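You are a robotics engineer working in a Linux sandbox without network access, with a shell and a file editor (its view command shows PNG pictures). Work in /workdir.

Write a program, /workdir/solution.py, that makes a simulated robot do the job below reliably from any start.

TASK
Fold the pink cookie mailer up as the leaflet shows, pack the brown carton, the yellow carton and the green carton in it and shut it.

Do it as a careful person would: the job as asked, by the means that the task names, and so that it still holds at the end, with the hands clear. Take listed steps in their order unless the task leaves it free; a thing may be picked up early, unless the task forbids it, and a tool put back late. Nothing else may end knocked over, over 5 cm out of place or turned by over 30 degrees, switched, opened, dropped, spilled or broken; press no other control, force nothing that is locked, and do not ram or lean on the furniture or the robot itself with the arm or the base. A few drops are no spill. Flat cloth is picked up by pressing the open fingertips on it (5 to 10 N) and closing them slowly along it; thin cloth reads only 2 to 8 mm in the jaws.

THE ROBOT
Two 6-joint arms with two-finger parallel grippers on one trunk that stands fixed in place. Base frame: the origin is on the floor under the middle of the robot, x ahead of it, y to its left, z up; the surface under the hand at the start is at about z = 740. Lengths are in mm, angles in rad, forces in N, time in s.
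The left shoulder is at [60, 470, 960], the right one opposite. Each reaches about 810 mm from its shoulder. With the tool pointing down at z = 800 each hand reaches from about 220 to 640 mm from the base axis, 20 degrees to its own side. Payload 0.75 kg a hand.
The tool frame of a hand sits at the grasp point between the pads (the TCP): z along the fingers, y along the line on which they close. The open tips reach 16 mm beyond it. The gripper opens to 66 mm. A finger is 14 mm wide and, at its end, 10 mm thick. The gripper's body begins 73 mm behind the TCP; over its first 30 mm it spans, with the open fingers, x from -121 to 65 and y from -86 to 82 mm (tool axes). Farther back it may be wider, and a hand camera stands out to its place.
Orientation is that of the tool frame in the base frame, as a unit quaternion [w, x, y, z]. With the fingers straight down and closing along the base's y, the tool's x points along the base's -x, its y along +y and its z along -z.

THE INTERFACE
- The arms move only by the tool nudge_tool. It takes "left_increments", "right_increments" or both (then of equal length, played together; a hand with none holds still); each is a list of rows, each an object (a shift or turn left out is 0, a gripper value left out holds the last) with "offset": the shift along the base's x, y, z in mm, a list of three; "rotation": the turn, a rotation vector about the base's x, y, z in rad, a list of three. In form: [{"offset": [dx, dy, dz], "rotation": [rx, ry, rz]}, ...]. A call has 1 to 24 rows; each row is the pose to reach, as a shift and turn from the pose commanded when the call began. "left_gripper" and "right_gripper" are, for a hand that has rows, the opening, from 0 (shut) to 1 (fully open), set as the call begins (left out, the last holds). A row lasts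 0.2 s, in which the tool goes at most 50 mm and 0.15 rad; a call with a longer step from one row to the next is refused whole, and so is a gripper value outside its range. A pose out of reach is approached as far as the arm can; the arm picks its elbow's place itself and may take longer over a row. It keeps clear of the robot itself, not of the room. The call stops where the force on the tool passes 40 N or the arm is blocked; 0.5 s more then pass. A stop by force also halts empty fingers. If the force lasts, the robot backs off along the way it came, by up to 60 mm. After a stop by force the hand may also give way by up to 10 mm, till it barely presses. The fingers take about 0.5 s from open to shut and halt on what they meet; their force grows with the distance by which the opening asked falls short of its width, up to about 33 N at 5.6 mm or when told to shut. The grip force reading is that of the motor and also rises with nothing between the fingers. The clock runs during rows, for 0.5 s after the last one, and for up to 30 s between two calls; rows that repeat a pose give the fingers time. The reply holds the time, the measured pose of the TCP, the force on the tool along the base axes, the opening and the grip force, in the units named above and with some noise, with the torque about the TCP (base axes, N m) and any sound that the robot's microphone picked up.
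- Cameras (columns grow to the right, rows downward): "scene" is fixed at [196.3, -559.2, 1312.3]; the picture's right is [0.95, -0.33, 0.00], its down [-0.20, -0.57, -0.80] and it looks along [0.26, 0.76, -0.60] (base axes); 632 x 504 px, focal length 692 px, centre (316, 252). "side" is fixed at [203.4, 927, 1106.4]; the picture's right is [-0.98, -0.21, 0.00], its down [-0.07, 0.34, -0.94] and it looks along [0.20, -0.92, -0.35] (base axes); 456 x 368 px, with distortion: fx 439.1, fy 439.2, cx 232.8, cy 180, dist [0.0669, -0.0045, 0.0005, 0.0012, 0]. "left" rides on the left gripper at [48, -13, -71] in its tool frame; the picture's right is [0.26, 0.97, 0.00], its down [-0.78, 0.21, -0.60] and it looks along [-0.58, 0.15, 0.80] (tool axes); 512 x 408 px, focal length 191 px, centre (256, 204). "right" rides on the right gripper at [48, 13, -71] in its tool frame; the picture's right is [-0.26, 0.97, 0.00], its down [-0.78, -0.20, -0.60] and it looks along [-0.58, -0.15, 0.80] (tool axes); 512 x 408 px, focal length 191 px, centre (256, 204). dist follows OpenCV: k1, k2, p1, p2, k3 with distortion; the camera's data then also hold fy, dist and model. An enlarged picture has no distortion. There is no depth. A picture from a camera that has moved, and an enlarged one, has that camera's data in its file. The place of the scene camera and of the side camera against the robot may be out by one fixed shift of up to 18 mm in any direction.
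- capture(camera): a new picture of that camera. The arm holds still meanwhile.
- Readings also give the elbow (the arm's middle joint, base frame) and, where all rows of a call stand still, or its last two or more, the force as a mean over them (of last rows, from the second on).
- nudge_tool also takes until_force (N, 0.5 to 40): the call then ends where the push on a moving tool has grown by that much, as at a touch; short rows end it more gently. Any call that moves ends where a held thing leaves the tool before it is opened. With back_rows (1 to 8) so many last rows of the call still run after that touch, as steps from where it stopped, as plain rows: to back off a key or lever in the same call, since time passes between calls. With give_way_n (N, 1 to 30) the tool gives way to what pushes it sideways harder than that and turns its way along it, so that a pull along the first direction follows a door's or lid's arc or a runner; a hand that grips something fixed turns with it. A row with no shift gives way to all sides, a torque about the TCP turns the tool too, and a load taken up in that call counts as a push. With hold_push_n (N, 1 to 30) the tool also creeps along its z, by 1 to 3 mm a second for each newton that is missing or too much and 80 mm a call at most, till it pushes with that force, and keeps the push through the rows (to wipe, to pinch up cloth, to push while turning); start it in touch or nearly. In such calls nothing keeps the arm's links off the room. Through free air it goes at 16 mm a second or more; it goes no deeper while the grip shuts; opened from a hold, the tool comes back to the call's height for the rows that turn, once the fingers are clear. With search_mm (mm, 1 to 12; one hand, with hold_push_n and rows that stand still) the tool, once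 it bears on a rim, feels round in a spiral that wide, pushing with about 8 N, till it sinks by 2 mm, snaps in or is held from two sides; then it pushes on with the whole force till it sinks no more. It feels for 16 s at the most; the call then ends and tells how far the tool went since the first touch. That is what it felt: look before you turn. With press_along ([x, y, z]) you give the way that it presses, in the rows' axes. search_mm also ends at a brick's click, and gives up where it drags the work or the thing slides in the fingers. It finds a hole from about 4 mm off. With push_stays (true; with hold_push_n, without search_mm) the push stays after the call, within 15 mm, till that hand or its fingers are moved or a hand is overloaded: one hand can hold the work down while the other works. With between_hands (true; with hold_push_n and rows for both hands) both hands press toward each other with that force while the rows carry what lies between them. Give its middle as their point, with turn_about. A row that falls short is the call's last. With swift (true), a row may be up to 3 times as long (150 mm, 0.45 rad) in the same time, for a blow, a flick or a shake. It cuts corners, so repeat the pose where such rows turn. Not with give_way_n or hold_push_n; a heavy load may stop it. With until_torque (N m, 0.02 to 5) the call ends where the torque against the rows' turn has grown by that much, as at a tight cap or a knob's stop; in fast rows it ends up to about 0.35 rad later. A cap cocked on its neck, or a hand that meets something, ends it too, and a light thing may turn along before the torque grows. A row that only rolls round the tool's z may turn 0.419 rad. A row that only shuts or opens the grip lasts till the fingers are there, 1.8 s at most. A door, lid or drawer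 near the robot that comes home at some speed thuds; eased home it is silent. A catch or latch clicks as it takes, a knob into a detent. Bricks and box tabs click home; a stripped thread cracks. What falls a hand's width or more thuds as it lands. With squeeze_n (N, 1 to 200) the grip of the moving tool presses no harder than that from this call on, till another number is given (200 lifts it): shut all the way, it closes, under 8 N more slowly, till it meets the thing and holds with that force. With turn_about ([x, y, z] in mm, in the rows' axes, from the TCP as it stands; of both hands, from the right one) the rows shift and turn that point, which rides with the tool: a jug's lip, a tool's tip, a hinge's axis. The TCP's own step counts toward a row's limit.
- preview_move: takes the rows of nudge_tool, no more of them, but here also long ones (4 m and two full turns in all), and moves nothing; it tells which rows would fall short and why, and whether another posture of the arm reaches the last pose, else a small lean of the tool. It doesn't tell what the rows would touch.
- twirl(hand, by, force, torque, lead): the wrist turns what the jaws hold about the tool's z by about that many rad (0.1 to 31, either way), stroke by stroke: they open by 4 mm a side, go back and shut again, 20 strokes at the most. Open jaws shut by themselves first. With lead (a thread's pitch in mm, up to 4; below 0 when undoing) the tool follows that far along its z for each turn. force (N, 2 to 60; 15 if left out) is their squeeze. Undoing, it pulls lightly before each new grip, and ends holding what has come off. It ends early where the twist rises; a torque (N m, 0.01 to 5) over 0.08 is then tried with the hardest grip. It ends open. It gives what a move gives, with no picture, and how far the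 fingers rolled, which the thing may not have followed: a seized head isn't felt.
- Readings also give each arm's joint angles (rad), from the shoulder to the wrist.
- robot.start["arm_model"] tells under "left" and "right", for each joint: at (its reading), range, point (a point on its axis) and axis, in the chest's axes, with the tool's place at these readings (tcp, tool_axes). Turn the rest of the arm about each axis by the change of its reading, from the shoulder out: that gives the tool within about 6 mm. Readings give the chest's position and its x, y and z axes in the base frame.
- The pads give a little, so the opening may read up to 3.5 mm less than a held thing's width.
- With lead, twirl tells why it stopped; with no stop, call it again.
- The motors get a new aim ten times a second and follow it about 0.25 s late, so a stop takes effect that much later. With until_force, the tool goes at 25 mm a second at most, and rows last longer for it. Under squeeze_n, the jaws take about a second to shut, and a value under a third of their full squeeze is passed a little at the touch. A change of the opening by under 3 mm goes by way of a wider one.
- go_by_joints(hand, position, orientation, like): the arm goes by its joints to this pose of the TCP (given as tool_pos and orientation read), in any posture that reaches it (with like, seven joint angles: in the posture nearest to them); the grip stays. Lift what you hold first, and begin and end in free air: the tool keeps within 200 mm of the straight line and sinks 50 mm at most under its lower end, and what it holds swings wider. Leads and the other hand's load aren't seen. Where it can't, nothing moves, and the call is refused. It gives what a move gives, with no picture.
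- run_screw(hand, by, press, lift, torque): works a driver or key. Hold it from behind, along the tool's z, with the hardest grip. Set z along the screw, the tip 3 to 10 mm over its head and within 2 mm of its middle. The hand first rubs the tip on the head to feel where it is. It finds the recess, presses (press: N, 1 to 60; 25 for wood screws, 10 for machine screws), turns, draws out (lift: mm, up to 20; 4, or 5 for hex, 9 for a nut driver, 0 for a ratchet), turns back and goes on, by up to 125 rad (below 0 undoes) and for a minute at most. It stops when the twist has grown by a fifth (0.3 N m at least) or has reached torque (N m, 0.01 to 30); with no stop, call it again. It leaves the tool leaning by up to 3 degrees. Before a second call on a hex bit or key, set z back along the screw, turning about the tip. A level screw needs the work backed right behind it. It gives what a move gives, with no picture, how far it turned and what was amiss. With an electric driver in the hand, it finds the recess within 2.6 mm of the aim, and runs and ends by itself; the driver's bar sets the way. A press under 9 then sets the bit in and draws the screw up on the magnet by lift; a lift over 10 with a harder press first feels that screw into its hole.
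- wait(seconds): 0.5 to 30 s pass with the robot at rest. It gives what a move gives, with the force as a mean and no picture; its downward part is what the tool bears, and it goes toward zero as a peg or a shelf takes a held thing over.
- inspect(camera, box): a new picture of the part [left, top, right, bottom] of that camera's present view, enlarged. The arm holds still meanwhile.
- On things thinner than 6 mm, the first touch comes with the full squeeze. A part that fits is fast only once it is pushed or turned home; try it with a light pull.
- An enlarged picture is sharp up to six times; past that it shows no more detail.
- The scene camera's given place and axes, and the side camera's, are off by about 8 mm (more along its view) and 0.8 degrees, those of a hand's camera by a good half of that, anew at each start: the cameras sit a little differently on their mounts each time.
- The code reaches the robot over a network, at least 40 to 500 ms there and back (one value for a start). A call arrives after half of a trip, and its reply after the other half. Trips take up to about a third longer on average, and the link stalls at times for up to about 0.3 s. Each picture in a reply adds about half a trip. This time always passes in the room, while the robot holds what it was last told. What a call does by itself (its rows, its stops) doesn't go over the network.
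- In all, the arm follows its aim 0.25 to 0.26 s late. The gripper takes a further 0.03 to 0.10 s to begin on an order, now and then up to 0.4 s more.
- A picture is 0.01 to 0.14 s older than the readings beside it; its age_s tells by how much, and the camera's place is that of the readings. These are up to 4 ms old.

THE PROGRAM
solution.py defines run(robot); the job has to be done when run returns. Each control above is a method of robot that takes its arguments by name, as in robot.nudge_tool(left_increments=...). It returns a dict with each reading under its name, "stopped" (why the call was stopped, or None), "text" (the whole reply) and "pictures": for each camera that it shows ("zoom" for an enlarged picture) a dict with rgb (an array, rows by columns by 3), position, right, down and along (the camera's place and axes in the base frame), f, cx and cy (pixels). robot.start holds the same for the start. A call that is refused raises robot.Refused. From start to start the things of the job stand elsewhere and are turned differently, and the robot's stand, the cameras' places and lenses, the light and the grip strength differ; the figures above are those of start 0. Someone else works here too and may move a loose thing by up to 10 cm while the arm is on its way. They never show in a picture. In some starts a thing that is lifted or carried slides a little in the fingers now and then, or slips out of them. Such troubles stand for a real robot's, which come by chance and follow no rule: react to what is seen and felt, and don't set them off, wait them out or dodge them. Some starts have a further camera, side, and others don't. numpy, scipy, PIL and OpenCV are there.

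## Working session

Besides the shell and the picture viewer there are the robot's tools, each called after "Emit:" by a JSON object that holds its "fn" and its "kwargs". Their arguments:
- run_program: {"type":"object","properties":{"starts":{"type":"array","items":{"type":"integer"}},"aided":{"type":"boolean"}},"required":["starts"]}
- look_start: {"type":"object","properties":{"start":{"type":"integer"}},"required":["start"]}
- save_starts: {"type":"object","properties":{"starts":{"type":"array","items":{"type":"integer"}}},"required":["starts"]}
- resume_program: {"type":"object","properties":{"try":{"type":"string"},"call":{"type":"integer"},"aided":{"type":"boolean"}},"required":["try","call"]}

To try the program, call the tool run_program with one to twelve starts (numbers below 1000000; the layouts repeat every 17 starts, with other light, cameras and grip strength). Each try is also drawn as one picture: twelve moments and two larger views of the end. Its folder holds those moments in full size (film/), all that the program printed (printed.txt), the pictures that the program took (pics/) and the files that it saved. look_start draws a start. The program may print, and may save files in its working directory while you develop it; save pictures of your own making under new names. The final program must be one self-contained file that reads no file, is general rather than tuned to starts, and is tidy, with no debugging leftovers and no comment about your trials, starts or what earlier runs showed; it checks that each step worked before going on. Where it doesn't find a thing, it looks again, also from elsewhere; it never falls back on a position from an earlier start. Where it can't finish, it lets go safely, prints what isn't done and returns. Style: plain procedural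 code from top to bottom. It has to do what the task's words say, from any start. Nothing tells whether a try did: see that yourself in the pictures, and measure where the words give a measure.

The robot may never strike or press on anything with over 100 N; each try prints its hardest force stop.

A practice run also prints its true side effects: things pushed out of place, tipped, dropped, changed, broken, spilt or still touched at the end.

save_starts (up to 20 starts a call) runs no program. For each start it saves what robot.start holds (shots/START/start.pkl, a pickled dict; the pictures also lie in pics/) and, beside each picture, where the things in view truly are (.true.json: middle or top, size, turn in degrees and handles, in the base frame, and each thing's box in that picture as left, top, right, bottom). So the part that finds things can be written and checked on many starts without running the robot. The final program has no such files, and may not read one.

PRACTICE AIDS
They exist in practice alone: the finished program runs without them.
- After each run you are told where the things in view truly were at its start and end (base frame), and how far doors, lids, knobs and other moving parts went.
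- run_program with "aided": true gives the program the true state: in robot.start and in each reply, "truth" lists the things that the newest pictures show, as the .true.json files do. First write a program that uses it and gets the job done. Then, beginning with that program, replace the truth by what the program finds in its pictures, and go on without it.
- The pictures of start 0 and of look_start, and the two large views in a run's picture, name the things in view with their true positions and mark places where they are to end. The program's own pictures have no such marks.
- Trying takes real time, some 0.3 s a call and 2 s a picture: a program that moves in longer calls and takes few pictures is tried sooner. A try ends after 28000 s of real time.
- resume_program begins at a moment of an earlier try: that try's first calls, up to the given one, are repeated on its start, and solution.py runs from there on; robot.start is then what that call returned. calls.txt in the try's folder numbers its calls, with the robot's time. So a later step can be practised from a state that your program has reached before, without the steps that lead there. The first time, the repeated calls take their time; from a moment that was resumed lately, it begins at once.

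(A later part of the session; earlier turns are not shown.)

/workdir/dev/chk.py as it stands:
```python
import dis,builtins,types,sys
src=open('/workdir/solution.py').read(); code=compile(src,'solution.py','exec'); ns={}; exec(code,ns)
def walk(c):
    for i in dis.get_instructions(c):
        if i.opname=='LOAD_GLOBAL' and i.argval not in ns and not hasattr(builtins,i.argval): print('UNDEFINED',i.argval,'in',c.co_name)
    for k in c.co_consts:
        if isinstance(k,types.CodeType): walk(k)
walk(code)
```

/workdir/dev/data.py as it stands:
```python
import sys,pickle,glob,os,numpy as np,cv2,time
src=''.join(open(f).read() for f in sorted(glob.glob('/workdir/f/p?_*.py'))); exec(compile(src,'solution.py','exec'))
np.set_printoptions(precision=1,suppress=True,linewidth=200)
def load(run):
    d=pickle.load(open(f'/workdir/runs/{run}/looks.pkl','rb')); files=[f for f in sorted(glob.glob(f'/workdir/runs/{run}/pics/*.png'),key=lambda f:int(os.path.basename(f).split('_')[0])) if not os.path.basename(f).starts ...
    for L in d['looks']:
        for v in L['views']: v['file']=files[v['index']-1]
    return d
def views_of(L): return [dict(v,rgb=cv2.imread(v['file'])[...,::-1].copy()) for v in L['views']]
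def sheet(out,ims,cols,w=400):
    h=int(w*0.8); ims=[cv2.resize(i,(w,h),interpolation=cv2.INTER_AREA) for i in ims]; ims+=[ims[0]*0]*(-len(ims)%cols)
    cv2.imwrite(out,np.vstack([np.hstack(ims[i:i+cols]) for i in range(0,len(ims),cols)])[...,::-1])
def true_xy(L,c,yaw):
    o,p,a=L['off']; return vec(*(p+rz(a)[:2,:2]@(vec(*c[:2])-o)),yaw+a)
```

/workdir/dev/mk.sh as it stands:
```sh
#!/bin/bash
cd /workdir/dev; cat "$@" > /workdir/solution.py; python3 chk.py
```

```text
truly, at the end (base frame, mm): pink cookie mailer middle [387.0, 23.0, 741.0], turned -91.0 degrees; brown carton middle [336.0, -252.0, 754.0], turned -90.0 degrees; pink cookie mailer inside top [391.0, 23.0, 743.0], turned -91.0 degrees; yellow carton middle [442.0, -251.0, 754.0], turned 90.0 degrees; green carton middle [592.0, -176.0, 754.0], turned 14.0 degrees; pink cookie mailer tuck flap middle [446.0, 21.0, 924.0], turned to 0.2 degrees (shut 90.0, open 0.0); pink cookie mailer right lid wing middle [445.0, -82.0, 849.0], turned to 0.6 degrees (shut 90.0, open 0.0); pink cookie mailer left lid wing middle [450.0, 124.0, 849.0], turned to 0.8 degrees (shut 90.0, open 0.0); pink cookie mailer left inner wall middle [390.0, 126.0, 804.0], turned to 71.5 degrees (shut 90.0, open 0.0); pink cookie mailer left wall top middle [390.0, 152.0, 791.0], turned to 35.6 degrees (shut 90.0, open 0.0); pink cookie mailer left front ear middle [357.0, 116.0, 771.0], turned to 82.2 degrees (shut 90.0, open 0.0); pink cookie mailer lid middle [447.0, 21.0, 849.0], turned to 11.1 degrees (shut 90.0, open 0.0); pink cookie mailer right front ear middle [352.0, -69.0, 771.0], turned to 83.7 degrees (shut 90.0, open 0.0); pink cookie mailer left outer wall middle [390.0, 134.0, 764.0], turned to 51.8 degrees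 (shut 90.0, open 0.0); pink cookie mailer left back ear middle [423.0, 114.0, 772.0], turned to 83.4 degrees (shut 90.0, open 0.0); pink cookie mailer right back ear middle [419.0, -72.0, 772.0], turned to 80.9 degrees (shut 90.0, open 0.0)
truly, parts that move: pink cookie mailer right outer wall turns from 90 (shut) to 0 (open) degrees: -0 at the start, -1.1 to 5 on the way, 0.7 at the end; pink cookie mailer right front ear turns from 90 (shut) to 0 (open) degrees: -0 at the start, -8.4 to 145.2 on the way, 83.7 at the end; pink cookie mailer front wall turns from 90 (shut) to 0 (open) degrees: 0 at the start, -27.2 to 140.5 on the way, 83.7 at the end; pink cookie mailer right wall top turns from 90 (shut) to 0 (open) degrees: -0 at the start, -0.4 to 2.2 on the way, 2.2 at the end; pink cookie mailer right back ear turns from 90 (shut) to 0 (open) degrees: 0 at the start, 0 to 141.5 on the way, 80.9 at the end; pink cookie mailer back wall turns from 90 (shut) to 0 (open) degrees: -0 at the start, -0 to 140.8 on the way, 80.3 at the end; pink cookie mailer right inner wall turns from 90 (shut) to 0 (open) degrees: -0 at the start, -0 to 0.4 on the way, 0.1 at the end; pink cookie mailer left front ear turns from 90 (shut) to 0 (open) degrees: -0 at the start, -33.1 to 142.3 on the way, 82.2 at the end
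vary 160
cal 45 102.5 [401.3 128.3 -37.3] ['scene', 'side'] off [-1.7 -1.7] 0.7
92 t185  [401 128 -37] > slide_blank
   106 track False
117 t225  [343 135  14] > slide_blank
136 t255 lfe=3 [323 135  24] > rfb
203 t388 front=37 back=73 lid=11 lfe=-2 [394  18   8] > crease_front
221 t432 front=84 lfe=-16 [412  23  17] > fold_ears left
250 t494 back=78 lfe=84 lbe=86 [378  19   0] > fold_ears right
   261 track True rfe 9/-1
279 t556 rfe=84 rbe=82 [377  22   0] > shut_side left
   389 track True lt 48/36 li 59/72
    53:70/65(b78 f89) 37:67/85 38:64/86 22:65/99 8:63/117 8:62/117 9:62/117 9:62/117 9:63/117 9:63/117 9:63/116 9:64/116 34:53/100 21:55/112 36:52/97 22:56/108 22:55/108 8:60/120 8:60/120 8:60/119 8:60/119 8:60/119 8:60/119 8:60/119 8:61/119 34:51/101 22:53/111 37:50/99 22:55/110 22:54/109 9:59/120 9:60/120 8:60/120 8:61/119 9:61/118 9:62/118 9:62/118 9:63/117 34:53/102 26:53/109 41:51/103
389 t654 lo=52 lt=48 li=59 rt=4 ri=4 [386  21  -1] > shut_side left
END 389 t654 real 22:51+1322 pics 147 cpu 18 | front=83 back=81 lid=11 lfe=83 lbe=84 lo=52 lt=48 li=59 rfe=85 rbe=82 rt=4 ri=4 [386.2  20.6  -1.2]

start 5: the program ran to its end; ended at 641 s after 297 calls; force stops 0; side effects: none; picture: runs/105_start5/film.png
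truly, at the start (base frame, mm): pink cookie mailer middle [363.0, 147.0, 741.0], turned -102.0 degrees; brown carton middle [431.0, -146.0, 754.0], turned -90.0 degrees; pink cookie mailer inside top [367.0, 147.0, 743.0], turned -102.0 degrees; yellow carton middle [532.0, -99.0, 754.0], turned -154.0 degrees; green carton middle [478.0, -259.0, 754.0], turned -8.0 degrees; pink cookie mailer right outer wall middle [337.0, 28.0, 741.0], turned to -0.0 degrees (shut 90.0, open 0.0); pink cookie mailer front wall middle [285.0, 165.0, 741.0], turned to 0.0 degrees (shut 90.0, open 0.0); pink cookie mailer right front ear middle [262.0, 55.0, 741.0], turned to -0.0 degrees (shut 90.0, open 0.0); pink cookie mailer back wall middle [442.0, 130.0, 741.0], turned to -0.0 degrees (shut 90.0, open 0.0); pink cookie mailer right wall top middle [330.0, -4.0, 741.0], turned to -0.0 degrees (shut 90.0, open 0.0); pink cookie mailer right back ear middle [416.0, 21.0, 741.0], turned to 0.0 degrees (shut 90.0, open 0.0); pink cookie mailer right inner wall middle [323.0, -35.0, 741.0], turned to -0.0 degrees (shut 90.0, open 0.0); pink cookie mailer left outer wall middle [389.0, 267.0, 741.0], turned to -0.0 degrees (shut 90.0, open 0.0); pink cookie mailer left front ear middle [310.0, 274.0, 741.0], turned to -0.0 degrees (shut 90.0, open 0.0); pink cookie mailer lid middle [519.0, 113.0, 741.0], turned to -0.0 degrees (shut 90.0, open 0.0); pink cookie mailer right lid wing middle [497.0, 12.0, 741.0], turned to 0.0 degrees (shut 90.0, open 0.0)
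truly, at the end (base frame, mm): pink cookie mailer middle [384.0, 12.0, 741.0], turned -94.0 degrees; brown carton middle [408.0, -253.0, 754.0], turned -90.0 degrees; pink cookie mailer inside top [388.0, 11.0, 743.0], turned -94.0 degrees; yellow carton middle [565.0, -253.0, 754.0], turned -90.0 degrees; green carton middle [478.0, -259.0, 754.0], turned -8.0 degrees; pink cookie mailer tuck flap middle [423.0, 9.0, 922.0], turned to 1.4 degrees (shut 90.0, open 0.0); pink cookie mailer right lid wing middle [429.0, -95.0, 848.0], turned to 0.4 degrees (shut 90.0, open 0.0); pink cookie mailer left lid wing middle [444.0, 111.0, 848.0], turned to -1.4 degrees (shut 90.0, open 0.0); pink cookie mailer left inner wall middle [396.0, 179.0, 798.0], turned to 1.0 degrees (shut 90.0, open 0.0); pink cookie mailer lid middle [436.0, 8.0, 848.0], turned to 19.0 degrees (shut 90.0, open 0.0); pink cookie mailer right front ear middle [347.0, -76.0, 770.0], turned to 89.4 degrees (shut 90.0, open 0.0); pink cookie mailer left front ear middle [360.0, 106.0, 770.0], turned to 83.0 degrees (shut 90.0, open 0.0); pink cookie mailer left wall top middle [394.0, 154.0, 778.0], turned to 0.9 degrees (shut 90.0, open 0.0); pink cookie mailer right back ear middle [412.0, -83.0, 772.0], turned to 83.4 degrees (shut 90.0, open 0.0); pink cookie mailer left outer wall middle [392.0, 128.0, 759.0], turned to 36.6 degrees (shut 90.0, open 0.0); pink cookie mailer left back ear middle [424.0, 102.0, 772.0], turned to 81.6 degrees (shut 90.0, open 0.0)
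truly, parts that move: pink cookie mailer right outer wall turns from 90 (shut) to 0 (open) degrees: -0 at the start, -0.9 to 4.4 on the way, 0.6 at the end; pink cookie mailer front wall turns from 90 (shut) to 0 (open) degrees: 0 at the start, -32.8 to 145.4 on the way, 86.6 at the end; pink cookie mailer right front ear turns from 90 (shut) to 0 (open) degrees: -0 at the start, -20.2 to 154.4 on the way, 89.4 at the end; pink cookie mailer back wall turns from 90 (shut) to 0 (open) degrees: -0 at the start, -0 to 142.2 on the way, 80.9 at the end; pink cookie mailer right wall top turns from 90 (shut) to 0 (open) degrees: -0 at the start, -0.3 to 1.9 on the way, 1.2 at the end; pink cookie mailer right back ear turns from 90 (shut) to 0 (open) degrees: 0 at the start, 0 to 144.7 on the way, 83.4 at the end; pink cookie mailer right inner wall turns from 90 (shut) to 0 (open) degrees: -0 at the start, -0 to 1.2 on the way, 1.2 at the end; pink cookie mailer left outer wall turns from 90 (shut) to 0 (open) degrees: -0 at the start, -1.6 to 67.9 on the way, 36.6 at the end
vary 170
cal 45 114.5 [368.5 150.  -12.5] ['scene', 'side'] off [5.5 3. ] -0.5
93 t213  [369 150 -12] > slide_blank
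112 t246  [330 139  22] > rfb
190 t411 front=39 back=74 lid=17 [395  26   6] > crease_front
208 t456 front=87 lfe=-6 rfe=-9 [413  29  14] > fold_ears left
238 t523 back=78 lfe=85 lbe=84 [378  19   0] > fold_ears right
267 t587 back=82 rfe=90 rbe=84 [376  21   0] > shut_side left
   STOP 284 t621 roll_side:1669<shut_side:1713 l tip[ 46.1 132.8 101 
shut_side: stopped in row 24 (left hand): the arm was blocked; the commanded pose is now the measured one
297 t640 lo=36 [391  16  -4] > shut_side left
END 297 t640 real 22:50+1199 pics 96 cpu 12 | front=87 back=82 lid=18 lfe=83 lbe=82 lo=36 rfe=89 rbe=84 [390.6  16.1  -4.1]

start 4: the program ran to its end; ended at 741 s after 318 calls; force stops 0; side effects: none; picture: runs/105_start4/film.png
truly, at the start (base frame, mm): pink cookie mailer middle [336.0, 144.0, 741.0], turned -115.0 degrees; brown carton middle [392.0, -70.0, 754.0], turned -112.0 degrees; pink cookie mailer inside top [340.0, 142.0, 743.0], turned -115.0 degrees; yellow carton middle [255.0, -121.0, 754.0], turned 94.0 degrees; green carton middle [455.0, -194.0, 754.0], turned 18.0 degrees; pink cookie mailer front wall middle [263.0, 178.0, 741.0], turned to 0.0 degrees (shut 90.0, open 0.0); pink cookie mailer right inner wall middle [258.0, -25.0, 741.0], turned to -0.0 degrees (shut 90.0, open 0.0); yellow flower disc middle [288.0, -336.0, 760.0], turned -90.0 degrees; orange star disc middle [368.0, -336.0, 760.0], turned -90.0 degrees; pink cookie mailer right wall top middle [271.0, 3.0, 741.0], turned to -0.0 degrees (shut 90.0, open 0.0); pink cookie mailer right back ear middle [361.0, 9.0, 741.0], turned to 0.0 degrees (shut 90.0, open 0.0); pink cookie mailer left front ear middle [311.0, 279.0, 741.0], turned to -0.0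 degrees (shut 90.0, open 0.0); pink cookie mailer back wall middle [409.0, 110.0, 741.0], turned to -0.0 degrees (shut 90.0, open 0.0); pink cookie mailer left outer wall middle [387.0, 255.0, 741.0], turned to -0.0 degrees (shut 90.0, open 0.0); wooden disc rest middle [368.0, -336.0, 749.0], turned -90.0 degrees; pink cookie mailer right lid wing middle [438.0, -16.0, 741.0], turned to 0.0 degrees (shut 90.0, open 0.0)
truly, at the end (base frame, mm): pink cookie mailer middle [387.0, 13.0, 741.0], turned -94.0 degrees; brown carton middle [549.0, -257.0, 754.0], turned -90.0 degrees; pink cookie mailer inside top [391.0, 13.0, 743.0], turned -94.0 degrees; yellow carton middle [289.0, -255.0, 754.0], turned 90.0 degrees; green carton middle [457.0, -256.0, 754.0], turned 90.0 degrees; pink cookie mailer tuck flap middle [429.0, 11.0, 922.0], turned to 1.4 degrees (shut 90.0, open 0.0); pink cookie mailer right lid wing middle [435.0, -93.0, 848.0], turned to 0.4 degrees (shut 90.0, open 0.0); pink cookie mailer left lid wing middle [448.0, 113.0, 848.0], turned to -1.2 degrees (shut 90.0, open 0.0); pink cookie mailer left inner wall middle [397.0, 175.0, 804.0], turned to 1.0 degrees (shut 90.0, open 0.0); pink cookie mailer lid middle [441.0, 10.0, 848.0], turned to 18.4 degrees (shut 90.0, open 0.0); pink cookie mailer right front ear middle [350.0, -73.0, 771.0], turned to 92.7 degrees (shut 90.0, open 0.0); pink cookie mailer left wall top middle [396.0, 153.0, 781.0], turned to 6.7 degrees (shut 90.0, open 0.0); pink cookie mailer left front ear middle [361.0, 107.0, 771.0], turned to 85.1 degrees (shut 90.0, open 0.0); pink cookie mailer right back ear middle [416.0, -80.0, 773.0], turned to 85.0 degrees (shut 90.0, open 0.0); pink cookie mailer left outer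 wall middle [395.0, 129.0, 760.0], turned to 39.8 degrees (shut 90.0, open 0.0); pink cookie mailer left back ear middle [427.0, 103.0, 773.0], turned to 84.6 degrees (shut 90.0, open 0.0)
truly, parts that move: pink cookie mailer front wall turns from 90 (shut) to 0 (open) degrees: 0 at the start, -33 to 142 on the way, 84.7 at the end; pink cookie mailer right inner wall turns from 90 (shut) to 0 (open) degrees: -0 at the start, -0 to 1.3 on the way, 1.2 at the end; pink cookie mailer right wall top turns from 90 (shut) to 0 (open) degrees: -0 at the start, -0.3 to 2.2 on the way, 1.2 at the end; pink cookie mailer right back ear turns from 90 (shut) to 0 (open) degrees: 0 at the start, 0 to 146.8 on the way, 85 at the end; pink cookie mailer left front ear turns from 90 (shut) to 0 (open) degrees: -0 at the start, -35.8 to 146.8 on the way, 85.1 at the end; pink cookie mailer back wall turns from 90 (shut) to 0 (open) degrees: -0 at the start, -0 to 141.8 on the way, 80.1 at the end; pink cookie mailer left outer wall turns from 90 (shut) to 0 (open) degrees: -0 at the start, -1.8 to 80.7 on the way, 39.8 at the end; pink cookie mailer right lid wing turns from 90 (shut) to 0 (open) degrees: 0 at the start, 0 to 0.5 on the way, 0.4 at the end
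vary 165
cal 46 119.7 [335.2 146.1 -24.3] ['scene', 'side'] off [-0.8  2.1] 0.7
111 t260  [335 146 -24] > slide_blank
130 t301  [321 137  22] > rfb
208 t483 front=40 back=74 lid=17 [391  21   6] > crease_front
226 t532 front=85 lfe=-18 [411  27  15] > fold_ears left
255 t604 back=78 lfe=86 lbe=86 [376  17   0] > fold_ears right
286 t678 tuck=4 rfe=92 rbe=89 rw=3 [376  21   0] > shut_side left
   STOP 305 t719 roll_side:1671<shut_side:1713 l tip[ 45.7 128.1 106 
shut_side: stopped in row 1 (left hand): the arm was blocked; the commanded pose is now the measured one
318 t738 tuck=-0 lo=41 lt=4 rw=-0 rt=4 [387  15  -3] > shut_side left
END 318 t738 real 22:51+1312 pics 100 cpu 12 | front=85 back=81 lid=19 lfe=86 lbe=85 lw=-3 lo=41 lt=4 li=3 rfe=94 rbe=89 rt=4 [387.3  15.   -3.2]

start 15: the program ran to its end; ended at 113 s after 48 calls; force stops 0; side effects: none; picture: runs/105_start15/film.png
truly, at the start (base frame, mm): pink cookie mailer middle [301.0, 122.0, 741.0], turned -79.0 degrees; brown carton middle [436.0, -82.0, 754.0], turned 89.0 degrees; pink cookie mailer inside top [305.0, 123.0, 743.0], turned -79.0 degrees; yellow carton middle [402.0, -206.0, 754.0], turned 61.0 degrees; green carton middle [568.0, -25.0, 754.0], turned -26.0 degrees; pink cookie mailer right inner wall middle [335.0, -61.0, 741.0], turned to -0.0 degrees (shut 90.0, open 0.0); pink cookie mailer right wall top middle [329.0, -30.0, 741.0], turned to -0.0 degrees (shut 90.0, open 0.0); pink cookie mailer right outer wall middle [323.0, 2.0, 741.0], turned to -0.0 degrees (shut 90.0, open 0.0); pink cookie mailer right back ear middle [399.0, 26.0, 741.0], turned to 0.0 degrees (shut 90.0, open 0.0); pink cookie mailer right lid wing middle [477.0, 51.0,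 741.0], turned to 0.0 degrees (shut 90.0, open 0.0); pink cookie mailer right front ear middle [244.0, -3.0, 741.0], turned to -0.0 degrees (shut 90.0, open 0.0); orange star disc middle [368.0, -336.0, 760.0], turned -90.0 degrees; blue clover disc middle [448.0, -336.0, 760.0], turned -90.0 degrees; wooden disc rest middle [368.0, -336.0, 749.0], turned -90.0 degrees; yellow flower disc middle [288.0, -336.0, 760.0], turned -90.0 degrees; pink cookie mailer front wall middle [222.0, 107.0, 741.0], turned to 0.0 degrees (shut 90.0, open 0.0)
truly, at the end (base frame, mm): pink cookie mailer middle [301.0, 122.0, 741.0], turned -79.0 degrees; brown carton middle [436.0, -82.0, 754.0], turned 89.0 degrees; pink cookie mailer inside top [305.0, 123.0, 743.0], turned -79.0 degrees; yellow carton middle [402.0, -206.0, 754.0], turned 61.0 degrees; green carton middle [568.0, -25.0, 754.0], turned -26.0 degrees; red press knob middle [543.0, -336.0, 754.0], turned -90.0 degrees; blue clover disc middle [448.0, -336.0, 760.0], turned -90.0 degrees; clear press barrel middle [498.0, -416.0, 787.0], turned -90.0 degrees; pink cookie mailer left inner wall middle [266.0, 305.0, 741.0], turned to -0.0 degrees (shut 90.0, open 0.0); pink cookie mailer left wall top middle [272.0, 275.0, 741.0], turned to -0.0 degrees (shut 90.0, open 0.0); pink cookie mailer left back ear middle [358.0, 247.0, 741.0], turned to 0.0 degrees (shut 90.0, open 0.0); pink cookie mailer left outer wall middle [278.0, 243.0, 741.0], turned to -0.0 degrees (shut 90.0, open 0.0); orange star disc middle [368.0, -336.0, 760.0], turned -90.0 degrees; pink cookie mailer left lid wing middle [439.0, 253.0, 741.0], turned to 0.0 degrees (shut 90.0, open 0.0); wooden disc rest middle [368.0, -336.0, 749.0],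 turned -90.0 degrees; pink cookie mailer left front ear middle [202.0, 218.0, 741.0], turned to -0.0 degrees (shut 90.0, open 0.0)
truly, parts that move: pink cookie mailer right inner wall turns from 90 (shut) to 0 (open) degrees: -0 at the start, -0 to -0 on the way, -0 at the end; pink cookie mailer right wall top turns from 90 (shut) to 0 (open) degrees: -0 at the start, -0 to -0 on the way, -0 at the end; pink cookie mailer right outer wall turns from 90 (shut) to 0 (open) degrees: -0 at the start, -0 to -0 on the way, -0 at the end; pink cookie mailer right back ear turns from 90 (shut) to 0 (open) degrees: 0 at the start, 0 to 0 on the way, 0 at the end; pink cookie mailer right lid wing turns from 90 (shut) to 0 (open) degrees: 0 at the start, 0 to 0 on the way, 0 at the end; pink cookie mailer right front ear turns from 90 (shut) to 0 (open) degrees: -0 at the start, -0 to -0 on the way, -0 at the end; pink cookie mailer front wall turns from 90 (shut) to 0 (open) degrees: 0 at the start, 0 to 0 on the way, 0 at the end; pink cookie mailer left inner wall turns from 90 (shut) to 0 (open) degrees: -0 at the start, -0 to -0 on the way, -0 at the end
vary 170
cal 45 101.5 [307.6 125.   11.2] ['scene', 'side'] off [6.6 3. ] 0.2
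   STOP 46 t112 view_from_above:1283<find_cartons:1293 l tip[ 54.9 2 can: row 7 (row 7: the arm is stretched; short by 10.0 mm and 0.017 rad)
The job isn't done: right hand out of reach, approached as far as the arm can: row 7
END 48 t113 real 22:50+228 pics 23 cpu 0 |  [307.6 125.   11.2]
```

```bash
cd /workdir; ls runs | tail -40 | tr '\n' ' '; echo; sed -n '/==== shut_side left/,$p' runs/105_start8/trace.txt | cut -c1-230 | head -50; sed -n '/==== shut_side left/,$p' runs/105_start12/trace.txt | cut -c1-260 | head -30
```

```text
090_start12 091_start12 092_start12 093_start12 094_start12 095_start12 096_start12 097_start12 098_start12 099_start12 100_start12 101_start12 102_start0 102_start12 102_start8 102_start9 103_start0 103_start1 103_start12 103_start13 103_start16 103_start7 103_start8 103_start9 104_start0 104_start12 104_start13 104_start15 104_start4 104_start5 104_start8 104_start9 105_start0 105_start12 105_start13 105_start15 105_start4 105_start5 105_start8 105_start9 
==== shut_side left
282 t590 pinch_front:1390<shut_side:1712 r tip[-52.5 -67.6  88.2] err[ 0.2 -0.2 -0.2] F[-3.7 -4.2  0.4] w50.2 
285 t593 pinch_front:1392<shut_side:1712 r tip[-54.1 -41.5  33.5] err[-1.3 -1.3 -1.4] F[-2.4 -4.   2.1] w50.2 
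286 t594 settle:380<pinch_front:1393 r tip[-53.5 -39.2  32.9] err[-0.7  1.  -2. ] F[-2.9 -3.3  2.2] w50.2 
287 t596 settle:380<pinch_front:1393 r tip[-51.8 -40.1  35.4] err[0.9 0.  0.5] F[-2.6 -3.8  2. ] w50.2 
288 t597 pinch_front:1394<shut_side:1712 r tip[-52.1 -40.2  34.9] err[ 0.6 -0.   0. ] F[-1.  -1.9  4.4] w2.7 
289 t598 seat:1361<pinch_front:1396 r tip[-51.9 -39.9  35.1] err[0.9 0.3 0.2] F[1.7 1.3 9.4] w2.7 
290 t599 carry:1371<pinch_front:1397 r tip[-49.9 -39.6  35.9] err[1.3 0.5 0.9] F[ 2.4  4.6 -2.8] w2.7 
291 t600 look:1179<pinch_front:1398 l tip[-46.  107.5 220.5] err[1.9 1.3 0.5] F[ 3.1 -4.   1.1] w66.1 
      true [377.4  20.2   0. ]
      TRUE front=88 back=80 lid=13 lfe=86 lbe=82 rfe=89 rbe=84
      front=89 back=80 lid=13 tuck=3 lfe=87 lbe=82 lw=-3 rfe=91 rbe=86 [380.1  17.8  -0. ]
295 t604 roll_side:1665<shut_side:1713 l tip[ -0.5 265.1  89.4] err[-2.3  0.2 -0.7] F[ 1.5 -0.4  1.1] w0.0 
296 t606 roll_side:1666<shut_side:1713 r tip[-49.6 -45.9  66.7] err[1.6 0.8 1.8] F[ 3.3  5.1 -2.6] w2.7 
297 t608 roll_side:1667<shut_side:1713 l tip[  0.3 193.5  28.2] err[-1.5  1.6 -1.9] F[-3.3  1.5  2.2] w0.0 
298 t610 roll_side:1668<shut_side:1713 l tip[ -0.9 175.7  33.2] err[-2.6 -0.6 -1.6] F[-1.   0.8 -3.2] w0.0 r tip[-49.  -36.8  37.7] err[2.1 1.2 2.6] F[-2.6 -4.8  2.1] w2.7 
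299 t616 roll_side:1669<shut_side:1713 l tip[-2.7 89.6 86.8] err[3.7 3.8 0.1] F[-0.4  7.7  1.8] w0.0 
300 t617 roll_side:1671<shut_side:1713 l tip[ -6.  110.3  89.2] err[ 0.4 -1.9  2.2] F[ 3.2 -5.   1.2] w52.6 
301 t621 roll_side:1672<shut_side:1713 l tip[-2.6 72.7 17.2] err[-1.9 -1.5 -0.8] F[-4.5  3.6  2.2] w52.1 
       52:54/81(b80 f89)
303 t622 click_side:1681<shut_side:1714 l tip[-0.3 79.4 16.7] err[-0.1 -1.  -3.2] F[-2.1  3.6  0.1] w33.4 stopped in row 3 (left hand): the held thing left the tool; the commanded pose is now the measured one
       52:54/81(b80 f89) 33:53/99
305 t624 click_side:1681<shut_side:1714 l tip[ 4.7 78.8 18.7] err[ 4.5 -1.  -1.3] F[ 2.8 -5.7 -2.7] w38.4 r tip[-45.8 -36.   35.7] err[5.5 1.7 0.5] F[-0.5 -0.2  2.7] w2.7 
      /81(b80 f89) 33:53/99 38:52/97
307 t626 click_side:1681<shut_side:1714 l tip[ 5.6 84.8 19.9] err[ 5.4 -0.1 -3.1] F[ 3.9 -1.5 -3.6] w21.5 
      9) 33:53/99 38:52/97 22:54/111
309 t627 click_side:1681<shut_side:1714 l tip[ 3.5 91.3 18.2] err[ 3.4  2.4 -7.8] F[ 4.7 -5.9 -1.3] w8.5 
      99 38:52/97 22:54/111 8:58/121
311 t628 click_side:1682<shut_side:1714 l tip[ 1.5 92.  17.2] err[ 1.4  3.  -8.8] F[ 1.4 -1.1  7.8] w8.3 
      97 22:54/111 8:58/121 8:59/120
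313 t630 click_side:1684<shut_side:1714 l tip[ 1.  91.7 17.1] err[ 1.   2.8 -8.9] F[ 3.7 -2.2 10.9] w8.4 
      111 8:58/121 8:59/120 8:60/120
315 t630 click_side:1685<shut_side:1714 l tip[ 1.  91.7 17.1] err[ 1.   2.8 -6.9] F[ 1.8 -0.9 13. ] w8.4 
      121 8:59/120 8:60/120 8:60/120
317 t632 click_side:1684<shut_side:1714 l tip[ 1.2 91.4 17.2] err[ 1.2  2.4 -6.9] F[ 2.1 -0.5 12.7] w8.7 
      120 8:60/120 8:60/120 9:60/119
319 t633 click_side:1685<shut_side:1714 l tip[ 0.7 92.  16.7] err[ 0.7  3.  -4.4] F[-1.3  2.7 16.4] w8.7 
      120 8:60/120 9:60/119 9:61/119
321 t634 click_side:1684<shut_side:1714 l tip[ 0.6 91.9 14.4] err[ 0.5  2.9 -6.6] F[ 0.4 -0.5 11.2] w8.9 
      120 9:60/119 9:61/119 9:61/119
323 t635 click_side:1685<shut_side:1714 l tip[ 1.1 91.6 10.8] err[ 1.   2.6 -6.2] F[ 0.5  0.7 11.4] w9.0 
      119 9:61/119 9:61/119 9:61/119
325 t636 click_side:1686<shut_side:1714 l tip[ 2.5 81.2 15.4] err[ 2.4 -4.6 -0.6] F[ 0.2 -0.2 -2.6] w34.3 
      19 9:61/119 9:61/119 34:49/105
327 t637 click_side:1687<shut_side:1714 l tip[ 5.2 84.9 16.6] err[ 4.9 -2.9  0.5] F[ 2.1 -2.2  0.8] w22.1 
      9 9:61/119 34:49/105 22:49/116
329 t638 click_side:1681<shut_side:1714 l tip[ 3.1 78.2 19. ] err[ 3.  -1.6 -1. ] F[-2.4  6.3  1.2] w36.1 
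       34:49/105 22:49/116 36:47/102
331 t640 click_side:1681<shut_side:1714 l tip[ 4.5 85.  19.8] err[ 4.3  0.1 -3.2] F[-2.7  2.   0.2] w22.1 stopped in row 2 (left hand): the held thing left the tool; the commanded pose is now the measured one
       22:49/116 36:47/102 22:50/114
==== shut_side left
285 t639 pinch_front:1390<shut_side:1712 r tip[-54.  -68.6  86.2] err[-1.2 -1.1 -2.2] F[-3.  -4.   0.2] w50.0 
288 t642 pinch_front:1392<shut_side:1712 r tip[-55.5 -41.   33.8] err[-2.6 -0.8 -1.1] F[-3.  -4.2  1.9] w50.0 
289 t644 settle:380<pinch_front:1393 r tip[-52.4 -40.3  33.8] err[ 0.5 -0.1 -1. ] F[-2.5 -4.3  1.8] w50.0 
290 t646 pinch_front:1394<shut_side:1712 r tip[-52.1 -39.9  33.1] err[ 0.8  0.3 -1.8] F[-0.2 -1.7  4.9] w2.2 
291 t646 seat:1361<pinch_front:1396 r tip[-52.1 -39.9  33.1] err[ 0.8  0.3 -1.8] F[1.5 4.2 9.9] w2.2 
292 t648 carry:1371<pinch_front:1397 r tip[-49.2 -39.6  33.9] err[2.1 0.5 0.8] F[ 4.   4.4 -2.5] w2.2 
293 t649 look:1179<pinch_front:1398 l tip[-46.6 105.9 219.1] err[ 2.4 -0.  -0.4] F[ 3.2 -3.  -1.1] w65.7 
      true [377.   18.6  -0.4]
      TRUE front=89 back=80 lid=16 lfe=91 rfe=96 rbe=83
      front=89 back=80 lid=16 tuck=-3 lfe=92 lbe=85 rfe=97 rbe=85 rw=3 [379.7  16.6   0.1]
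297 t655 roll_side:1665<shut_side:1713 l tip[  2.6 263.9  90. ] err[ 0.9 -0.9 -0.2] F[ 0.8 -1.5  0.9] w0.1 
298 t657 roll_side:1666<shut_side:1713 r tip[-49.8 -44.9  62.2] err[ 1.5  0.4 -0.9] F[ 3.3  4.5 -2.9] w2.2 
299 t659 roll_side:1667<shut_side:1713 l tip[  4.1 193.7  32.2] err[2.3 1.9 2. ] F[-3.1  4.8  1.9] w0.1 
300 t662 roll_side:1668<shut_side:1713 l tip[  3.7 176.5  35. ] err[2.  0.2 0.1] F[-0.4  1.8 -3.4] w0.1 r tip[-49.7 -38.7  33.8] err[ 1.6 -1.9  0.8] F[-3.3 -5.2  4.1] w2.2 
301 t668 roll_side:1669<shut_side:1713 l tip[ 49.3 131.5 103.1] err[55.6 45.6 16.4] F[3.3 1.8 4. ] w0.1 stopped in row 24 (left hand): the arm was blocked; the commanded pose is now the measured one
302 t669 let_go:2064 l tip[ 52.1 131.6 101.7] err[ 2.6  0.2 -1.4] F[2.4 1.4 5.6] w21.9 
303 t671 let_go:2066 l tip[ 38.6 125.6 151.7] err[-0.1 -4.3 -0.2] F[-0.1 -0.4 -3. ] w22.1 
304 t673 let_go:2067 l tip[ 39.3 185.6 234.5] err[ 0.7 -4.4 -1.9] F[-0.4  0.2 -2.6] w22.1 
305 t675 let_go:2064 r tip[-39.6 -40.2  37.7] err[2.4 3.6 2.8] F[-3.6 -4.3  1. ] w24.6 
306 t677 let_go:2066 r tip[-38.8 -59.3  84.4] err[3.6 6.2 4.5] F[ 2.9  3.7 -2.5] w24.6 
307 t679 let_go:2067 r tip[ -39.5 -119.2  240.9] err[3.  6.2 3.3] F[-0.8  0.7 -2.9] w24.6 
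308 t680 regain:221<look:1179 
309 t682 regain:221<look:1179 
310 t687 look:1179 l tip[-49.  106.  219.6] err[-0.1 -0.3  0.3] F[ 3.3 -3.5  0.4] w66.1 r tip[ -48.7 -103.9  220.4] err[0.4 1.7 1.4] F[ 3.7  4.3 -0.4] w65.9 
      true [392.9  13.2  -3.4]
      TRUE lid=19 lfe=91 lbe=84 lo=36 rfe=96 rbe=83
      front=88 back=81 lid=18 lfe=92 lbe=85 lo=35 rfe=97 rbe=85 [394.3  11.3  -3.2]
==== shut_side left
```

```bash
cd /workdir; grep -l -i "click" runs/*/printed.txt | tr '\n' ' '; cat dev/sh.py; cat mk.sh
```

```text
runs/066_start12/printed.txt runs/087_start12/printed.txt runs/089_start12/printed.txt import sys; sys.path.insert(0,'/workdir/dev')
from data import *
# sh.py run n0 n1 [cams] [w]
d=load(sys.argv[1]); a,b=int(sys.argv[2]),int(sys.argv[3]); cams=sys.argv[4].split(',') if len(sys.argv)>4 else None; ims=[]
for L in d['looks']:
    if a<=L['n']<=b and L['kind']=='track':
        for v in views_of(L):
            if cams is None or v['name'] in cams:
                im=v['rgb'].copy(); cv2.putText(im,f"{L['n']} {v['name']}",(5,25),0,.8,(255,255,0),2); ims.append(im)
sheet('v/s.png',ims,min(4,len(ims)),int(sys.argv[5]) if len(sys.argv)>5 else 400)
#!/bin/bash
# mk.sh [VISION=0/1] [RESUME path or -] [STOP step]   ;  mk.sh final
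cd /workdir; cat f/p?_*.py > solution.py
if [ "$1" != final ]; then
  R=None; [ -n "$2" ] && [ "$2" != - ] && R="'/workdir/runs/$2'"
  echo -e "\nVISION, RESUME, STOP = ${1:-0}, $R, '$3'" >> solution.py; cat f/dev.py >> solution.py
fi
python3 dev/chk.py
```

```bash
cd /workdir; for r in 066 087 089; do echo "== $r"; cut -c1-220 runs/${r}_start12/printed.txt | head -24; done; ls dev runs/089_start12 | tr '\n' ' '
```

```text
== 066
around low=89.7 lwt=70.2 liw=107.5 fw=89.2 [ 0.9 88.5 30.5] [-4.5  3.5  1. ] 39.7 12.80 times; it has an f, cx and cy of its own
light low=90.0 lwt=69.6 liw=110.4 fw=85.9 [ 2.6 88.4 31.5] [-0.6  1.3  2.8] 8.8 12.75 times; it has an f, cx and cy of its own
   > heard: click
press 5 low=89.6 lwt=81.0 liw=99.4 fw=85.6 [ 2.5 88.4 29.8] [ 1.8 -2.2 14.8] 9.3 12.75 times; it has an f, cx and cy of its own
press 10 low=89.6 lwt=81.8 liw=98.6 fw=85.6 [ 2.  88.8 28.9] [ 4.4 -3.1 17. ] 9.4 12.75 times; it has an f, cx and cy of its own
press 16 low=89.6 lwt=82.9 liw=97.5 fw=85.6 [ 2.  89.  28.2] [ 4.7 -3.6 17.2] 9.3 12.75 times; it has an f, cx and cy of its own
off low=89.5 lwt=82.8 liw=96.4 fw=85.6 [ 3.4 88.  24.1] [-0.7 -0.5 -2. ] 30.3 12.75 times; it has an f, cx and cy of its own
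hard low=89.6 lwt=83.1 liw=97.3 fw=85.6 [ 1.1 89.  31.4] [ 1.9 -0.8  0.8] 8.8 13.13 times; it has an f, cx and cy of its own
press 8 low=89.6 lwt=83.1 liw=97.3 fw=85.5 [-0.  89.4 30.9] [ 0.7  0.4 18.1] 8.8 13.13 times; it has an f, cx and cy of its own
press 16 low=89.6 lwt=83.2 liw=97.3 fw=85.5 [ 0.3 89.2 31.4] [ 1.1  2.1 25.7] 8.8 12.75 times; it has an f, cx and cy of its own
press 26 low=89.6 lwt=85.2 liw=95.2 fw=85.5 [ 0.2 89.2 31.1] [ 5.  -1.7 33.9] 8.9 12.75 times; it has an f, cx and cy of its own
off low=89.5 lwt=85.1 liw=94.1 fw=85.5 [ 1.  87.3 28.4] [-1.1  1.3 -3.9] 29.6 12.75 times; it has an f, cx and cy of its own
== 087
256 tilted ANG bw=90 fw=90 lbe=89? lfe=89? liw=84 low=90 lwt=95 rbe=72 rfe=79 [370.0, 31.0, 765.0] 1.0 15
259 down ANG bw=86 fw=89 lbe=89? lfe=89? liw=84 low=90 lwt=95 rbe=74 rfe=80 riw=11 row=25 rwt=12 [372.0, 26.0, 742.0] 1.0 0
262 swept ANG bw=86? fw=90 lbe=89 lfe=89? liw=84 low=90 lwt=95 rbe=90 rfe=90 riw=11 row=90 rwt=17 [371.0, 25.0, 741.0] 0.0 0
264 open ANG bw=86? fw=90 lbe=89 lfe=89? liw=84 low=90 lwt=95 rbe=89 rfe=89 riw=7 row=86 rwt=39 [371.0, 25.0, 741.0] 0.0 0
266 roll ANG bw=86? fw=90 lbe=89 lfe=89? liw=84 low=90 lwt=95 rbe=90 rfe=90 riw=9 row=90 rwt=86 [371.0, 25.0, 741.0] 0.0 0
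268 down ANG bw=85 fw=90 lbe=89 lfe=89? liw=84 low=90 lwt=95 rbe=90 rfe=90 riw=43 row=90 rwt=97 [371.0, 25.0, 741.0] 0.0 0
268  r tip [ -2.8 -73.9  17.7] err [-2.2  0.  -0.3] F [-2.3 -2.9  2.2] w 52.3 0.6 
SAVED rolledR call 268 t 641.9
270 36 (80, 20) ANG bw=85 fw=90 lbe=89 lfe=89? liw=84 low=90 lwt=95 rbe=89 rfe=89 riw=53 row=90 rwt=97 [371.0, 24.0, 741.0] 0.0 0
270  r tip [ -2.  -79.2  18. ] err [-2.   0.8 -2. ] F [ 2.3  7.3 -2. ] w 36.1 1.1 
   > stopped in row 2 (right hand): the held thing left the tool; the commanded pose is now the measured one
273 22 (85, 23) ANG bw=86 fw=90 lbe=89 lfe=89? liw=85 low=90 lwt=95 rbe=89 rfe=89 riw=84 row=89 rwt=76 [371.0, 25.0, 742.0] 1.0 0
273  r tip [  1.2 -84.4  27.2] err [1.1 0.4 4.2] F [ 1.1  1.8 -0.6] w 22.2 1.2 
275 0 (89, 26) ANG bw=86 fw=90 lbe=89 lfe=89? liw=85 low=90 lwt=94 rbe=90 rfe=90 riw=111 row=90 rwt=69 [374.0, 26.0, 742.0] 1.0 0
275  r tip [  5.  -88.1  29.2] err [4.9 0.8 3.2] F [ 3.4  4.3 -5.5] w 8.5 32.7 
278 0 (89, 26, 17) ANG bw=86 fw=90 lbe=89 lfe=89? liw=85 low=90 lwt=94 rbe=90 rfe=90 riw=110 row=90 rwt=70 [373.0, 26.0, 742.0] 1.0 0
278  r tip [  3.4 -89.5  27.6] err [ 3.3 -0.6  1.6] F [ 5.1  6.4 13.8] w 9.0 16.9 
280 0 (89, 26, 17) ANG bw=86 fw=90 lbe=89? lfe=89? liw=85 low=90 lwt=94 rbe=90 rfe=90 riw=109 row=90 rwt=72 [372.0, 25.0, 742.0] 1.0 0
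280  r tip [  3.1 -89.8  27.4] err [ 3.1 -0.9  1.3] F [ 5.7  5.1 11.7] w 9.2 13.2 
282 0 (89, 26, 17) ANG bw=86 fw=90 lbe=89? lfe=89? liw=85 low=90 lwt=94 rbe=90 rfe=90 riw=105 row=90 rwt=75 [372.0, 25.0, 742.0] 1.0 0
282  r tip [  2.  -90.   27.1] err [ 2.  -1.1  1.1] F [ 2.9  2.3 10.1] w 9.3 10.5 
284 let go ANG bw=86 fw=90 lbe=89? lfe=89? liw=85 low=90 lwt=94 rbe=89 rfe=90 riw=103 row=90 rwt=76 [372.0, 25.0, 742.0] 1.0 0
   > heard: click
289 top 12 ANG bw=86? fw=90 lbe=89? lfe=89? liw=85 low=90 lwt=94 rbe=89 rfe=89 riw=98 row=90 rwt=81 [371.0, 24.0, 742.0] 0.0 0
== 089
SAVED rolledR call 268 t 641.8
   > stopped in row 2 (right hand): the held thing left the tool; the commanded pose is now the measured one
   > heard: click
297  ANG bw=86? fw=90? lbe=89? lfe=89 liw=85 low=90 lwt=95 rbe=89 rfe=89 riw=88 row=90 rwt=92 [371.0, 23.0, 741.0] 0.0 0
SAVED sideR call 297 t 678.1
304 held r tip [-26.  -91.1  35.6] err [-2.1 -1.6 -2.4] F [-4.1 -4.3  6.4] w 8.6 33.3 
305  ANG bw=86 [371.0, 22.0, 742.0] 1.0 0
SAVED held call 305 t 688.2
310 pinched l tip [ 65.3  56.2 189.5] err [-0.3  0.2  0.1] F [-0.9  1.2  2.2] w 1.9 32.9 
312 tuck 60 ANG bw=84 lid=-5 tf=58 [373.0, 22.0, 742.0] 0.0 0
312  l tip [ 52.8  54.5 177.5] err [-2.2 -1.4  0.3] F [-1.2  1.2  3.3] w 2.2 32.3 
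314 tuck 100 ANG bw=84? lid=-10 tf=99 [374.0, 21.0, 742.0] 0.0 0
314  l tip [ 54.2  53.9 157.6] err [-2.9 -2.  -0.2] F [-6.2  5.2  3.7] w 2.2 33.2 
316 tuck 120 ANG bw=84? lid=-12 tf=119 [374.0, 21.0, 741.0] 0.0 0
316  l tip [ 58.9  53.6 145.9] err [-3.3 -2.3 -0.9] F [-6.2  4.   4.1] w 2.2 33.2 
321 tuck free ANG bw=84 tf=69? [375.0, 21.0, 742.0] 0.0 0
322  ANG bw=84 tf=69? [375.0, 21.0, 742.0] 0.0 0
SAVED tuck call 322 t 717.5
326 (30, 48, 106) ANG bw=84 lid=3 tf=82 [375.0, 21.0, 741.0] 0.0 0
328 (29, 48, 85) ANG bw=84? lid=5 tf=120 [375.0, 21.0, 741.0] 0.0 0
330 (22, 48, 68) ANG bw=84? tf=148 [375.0, 21.0, 741.0] 0.0 0
332 squeezed ANG bw=84? tf=172 [375.0, 21.0, 741.0] 0.0 0
332  l tip [ 62.6  46.2 132.6] err [-0.9 -1.7  7.4] F [-7.7  5.1  9.8] w 6.7 21.8 
336 tuck free ANG bw=84 tf=106? [375.0, 21.0, 742.0] 0.0 0
dev: an.py an10.py an11.py an12.py an13.py an14.py an2.py an3.py an4.py an5.py an6.py an7.py an8.py an9.py cal.pkl cal2.py chk.py col1.py coll.py data.py e.py ev_c.py ev_t.py ex.py fit0.py geo.py lib0.py lib1.py lib2.py lib3.py m2.py mk.sh mock.py mock2.py model.py o1.py o2.py opt.py outl.py scan1.py sh.py sh.sh sheet.py st.py st2.py st3.py st4.py st5.py top.py top2.py top3.py util.py vb.py vis1.py vt.py vt.sh  runs/089_start12: calls.txt film film.png log.pkl pics printed.txt solution.py state_held.pkl state_rolledR.pkl state_sideR.pkl state_tuck.pkl state_tuck2.pkl state_wingL.pkl 
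```

```bash
cd /workdir; ls runs/105_start12/film runs/105_start8/pics | tr '\n' ' ' | cut -c1-3000; tail -30 runs/105_start8/calls.txt | cut -c1-150 | head -3; grep -n "^30[0-9]" runs/105_start8/calls.txt | cut -c1-200
```

```text
runs/105_start12/film: 00_0s.png 01_27s.png 02_58s.png 03_105s.png 04_137s.png 05_177s.png 06_229s.png 07_294s.png 08_366s.png 09_456s.png 10_569s.png 11_689s.png  runs/105_start8/pics: 000_left.json 000_left.png 000_right.json 000_right.png 000_scene.json 000_scene.png 000_side.json 000_side.png 002_scene.json 002_scene.png 004_left.json 004_left.png 007_left.json 007_left.png 009_left.json 009_left.png 013_left.json 013_left.png 017_left.json 017_left.png 020_left.json 020_left.png 024_left.json 024_left.png 026_left.json 026_left.png 029_left.json 029_left.png 030_zoom.json 030_zoom.png 034_right.json 034_right.png 036_right.json 036_right.png 039_right.json 039_right.png 041_right.json 041_right.png 044_right.json 044_right.png 046_right.json 046_right.png 049_right.json 049_right.png 051_right.json 051_right.png 054_right.json 054_right.png 055_zoom.json 055_zoom.png 058_zoom.json 058_zoom.png 060_zoom.json 060_zoom.png 062_right.json 062_right.png 064_right.json 064_right.png 067_right.json 067_right.png 072_zoom.json 072_zoom.png 089_right.json 089_right.png 091_right.json 091_right.png 093_right.json 093_right.png 097_zoom.json 097_zoom.png 111_right.json 111_right.png 113_right.json 113_right.png 116_right.json 116_right.png 121_zoom.json 121_zoom.png 136_right.json 136_right.png 138_right.json 138_right.png 140_right.json 140_right.png 144_zoom.json 144_zoom.png 145_zoom.json 145_zoom.png 153_zoom.json 153_zoom.png 154_zoom.json 154_zoom.png 155_zoom.json 155_zoom.png 156_zoom.json 156_zoom.png 158_right.json 158_right.png 160_right.json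 160_right.png 162_right.json 162_right.png 166_zoom.json 166_zoom.png 167_zoom.json 167_zoom.png 171_zoom.json 171_zoom.png 172_zoom.json 172_zoom.png 173_zoom.json 173_zoom.png 184_zoom.json 184_zoom.png 185_zoom.json 185_zoom.png 186_zoom.json 186_zoom.png 201_zoom.json 201_zoom.png 202_zoom.json 202_zoom.png 203_zoom.json 203_zoom.png 205_zoom.json 205_zoom.png 206_zoom.json 206_zoom.png 233_zoom.json 233_zoom.png 234_zoom.json 234_zoom.png 235_zoom.json 235_zoom.png 236_zoom.json 236_zoom.png 238_zoom.json 238_zoom.png 239_zoom.json 239_zoom.png 252_zoom.json 252_zoom.png 253_zoom.json 253_zoom.png 254_zoom.json 254_zoom.png 255_zoom.json 255_zoom.png 257_zoom.json 257_zoom.png 258_zoom.json 258_zoom.png 266_zoom.json 266_zoom.png 267_zoom.json 267_zoom.png 268_zoom.json 268_zoom.png 284_zoom.json 284_zoom.png 285_zoom.json 285_zoom.png 286_zoom.json 286_zoom.png 287_zoom.json 287_zoom.png 290_zoom.json 290_zoom.png 291_zoom.json 291_zoom.png 297_zoom.json 297_zoom.png 298_zoom.json 298_zoom.png 299_zoom.json 299_zoom.png 315_zoom.json 315_zoom.png 316_zoom.json 316_zoom.png 317_zoom.json 317_zoom.png 318_zoom.json 318_zoom.png 321_zoom.json 321_zoom.png 322_zoom.json 322_zoom.png 330_zoom.json 330_zoom.png 331_zoom.json 331_zoom.png 332_zoom.json 332_zoom.png 341_left.json 341_left.png 343_left.json 343_left.png 345_left.json 345_left.png 347_left.json 347_left.png 349_left.json 349_left.png 351_le
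364 660.2 s capture
365 661.5 s nudge_tool
366 661.6 s capture
300:300 617.1 s nudge_tool
301:301 621.2 s nudge_tool
302:302 621.3 s capture
303:303 622.5 s nudge_tool
304:304 622.6 s capture
305:305 623.9 s nudge_tool
306:306 624.0 s capture
307:307 625.7 s nudge_tool
308:308 625.7 s capture
309:309 626.7 s nudge_tool
```

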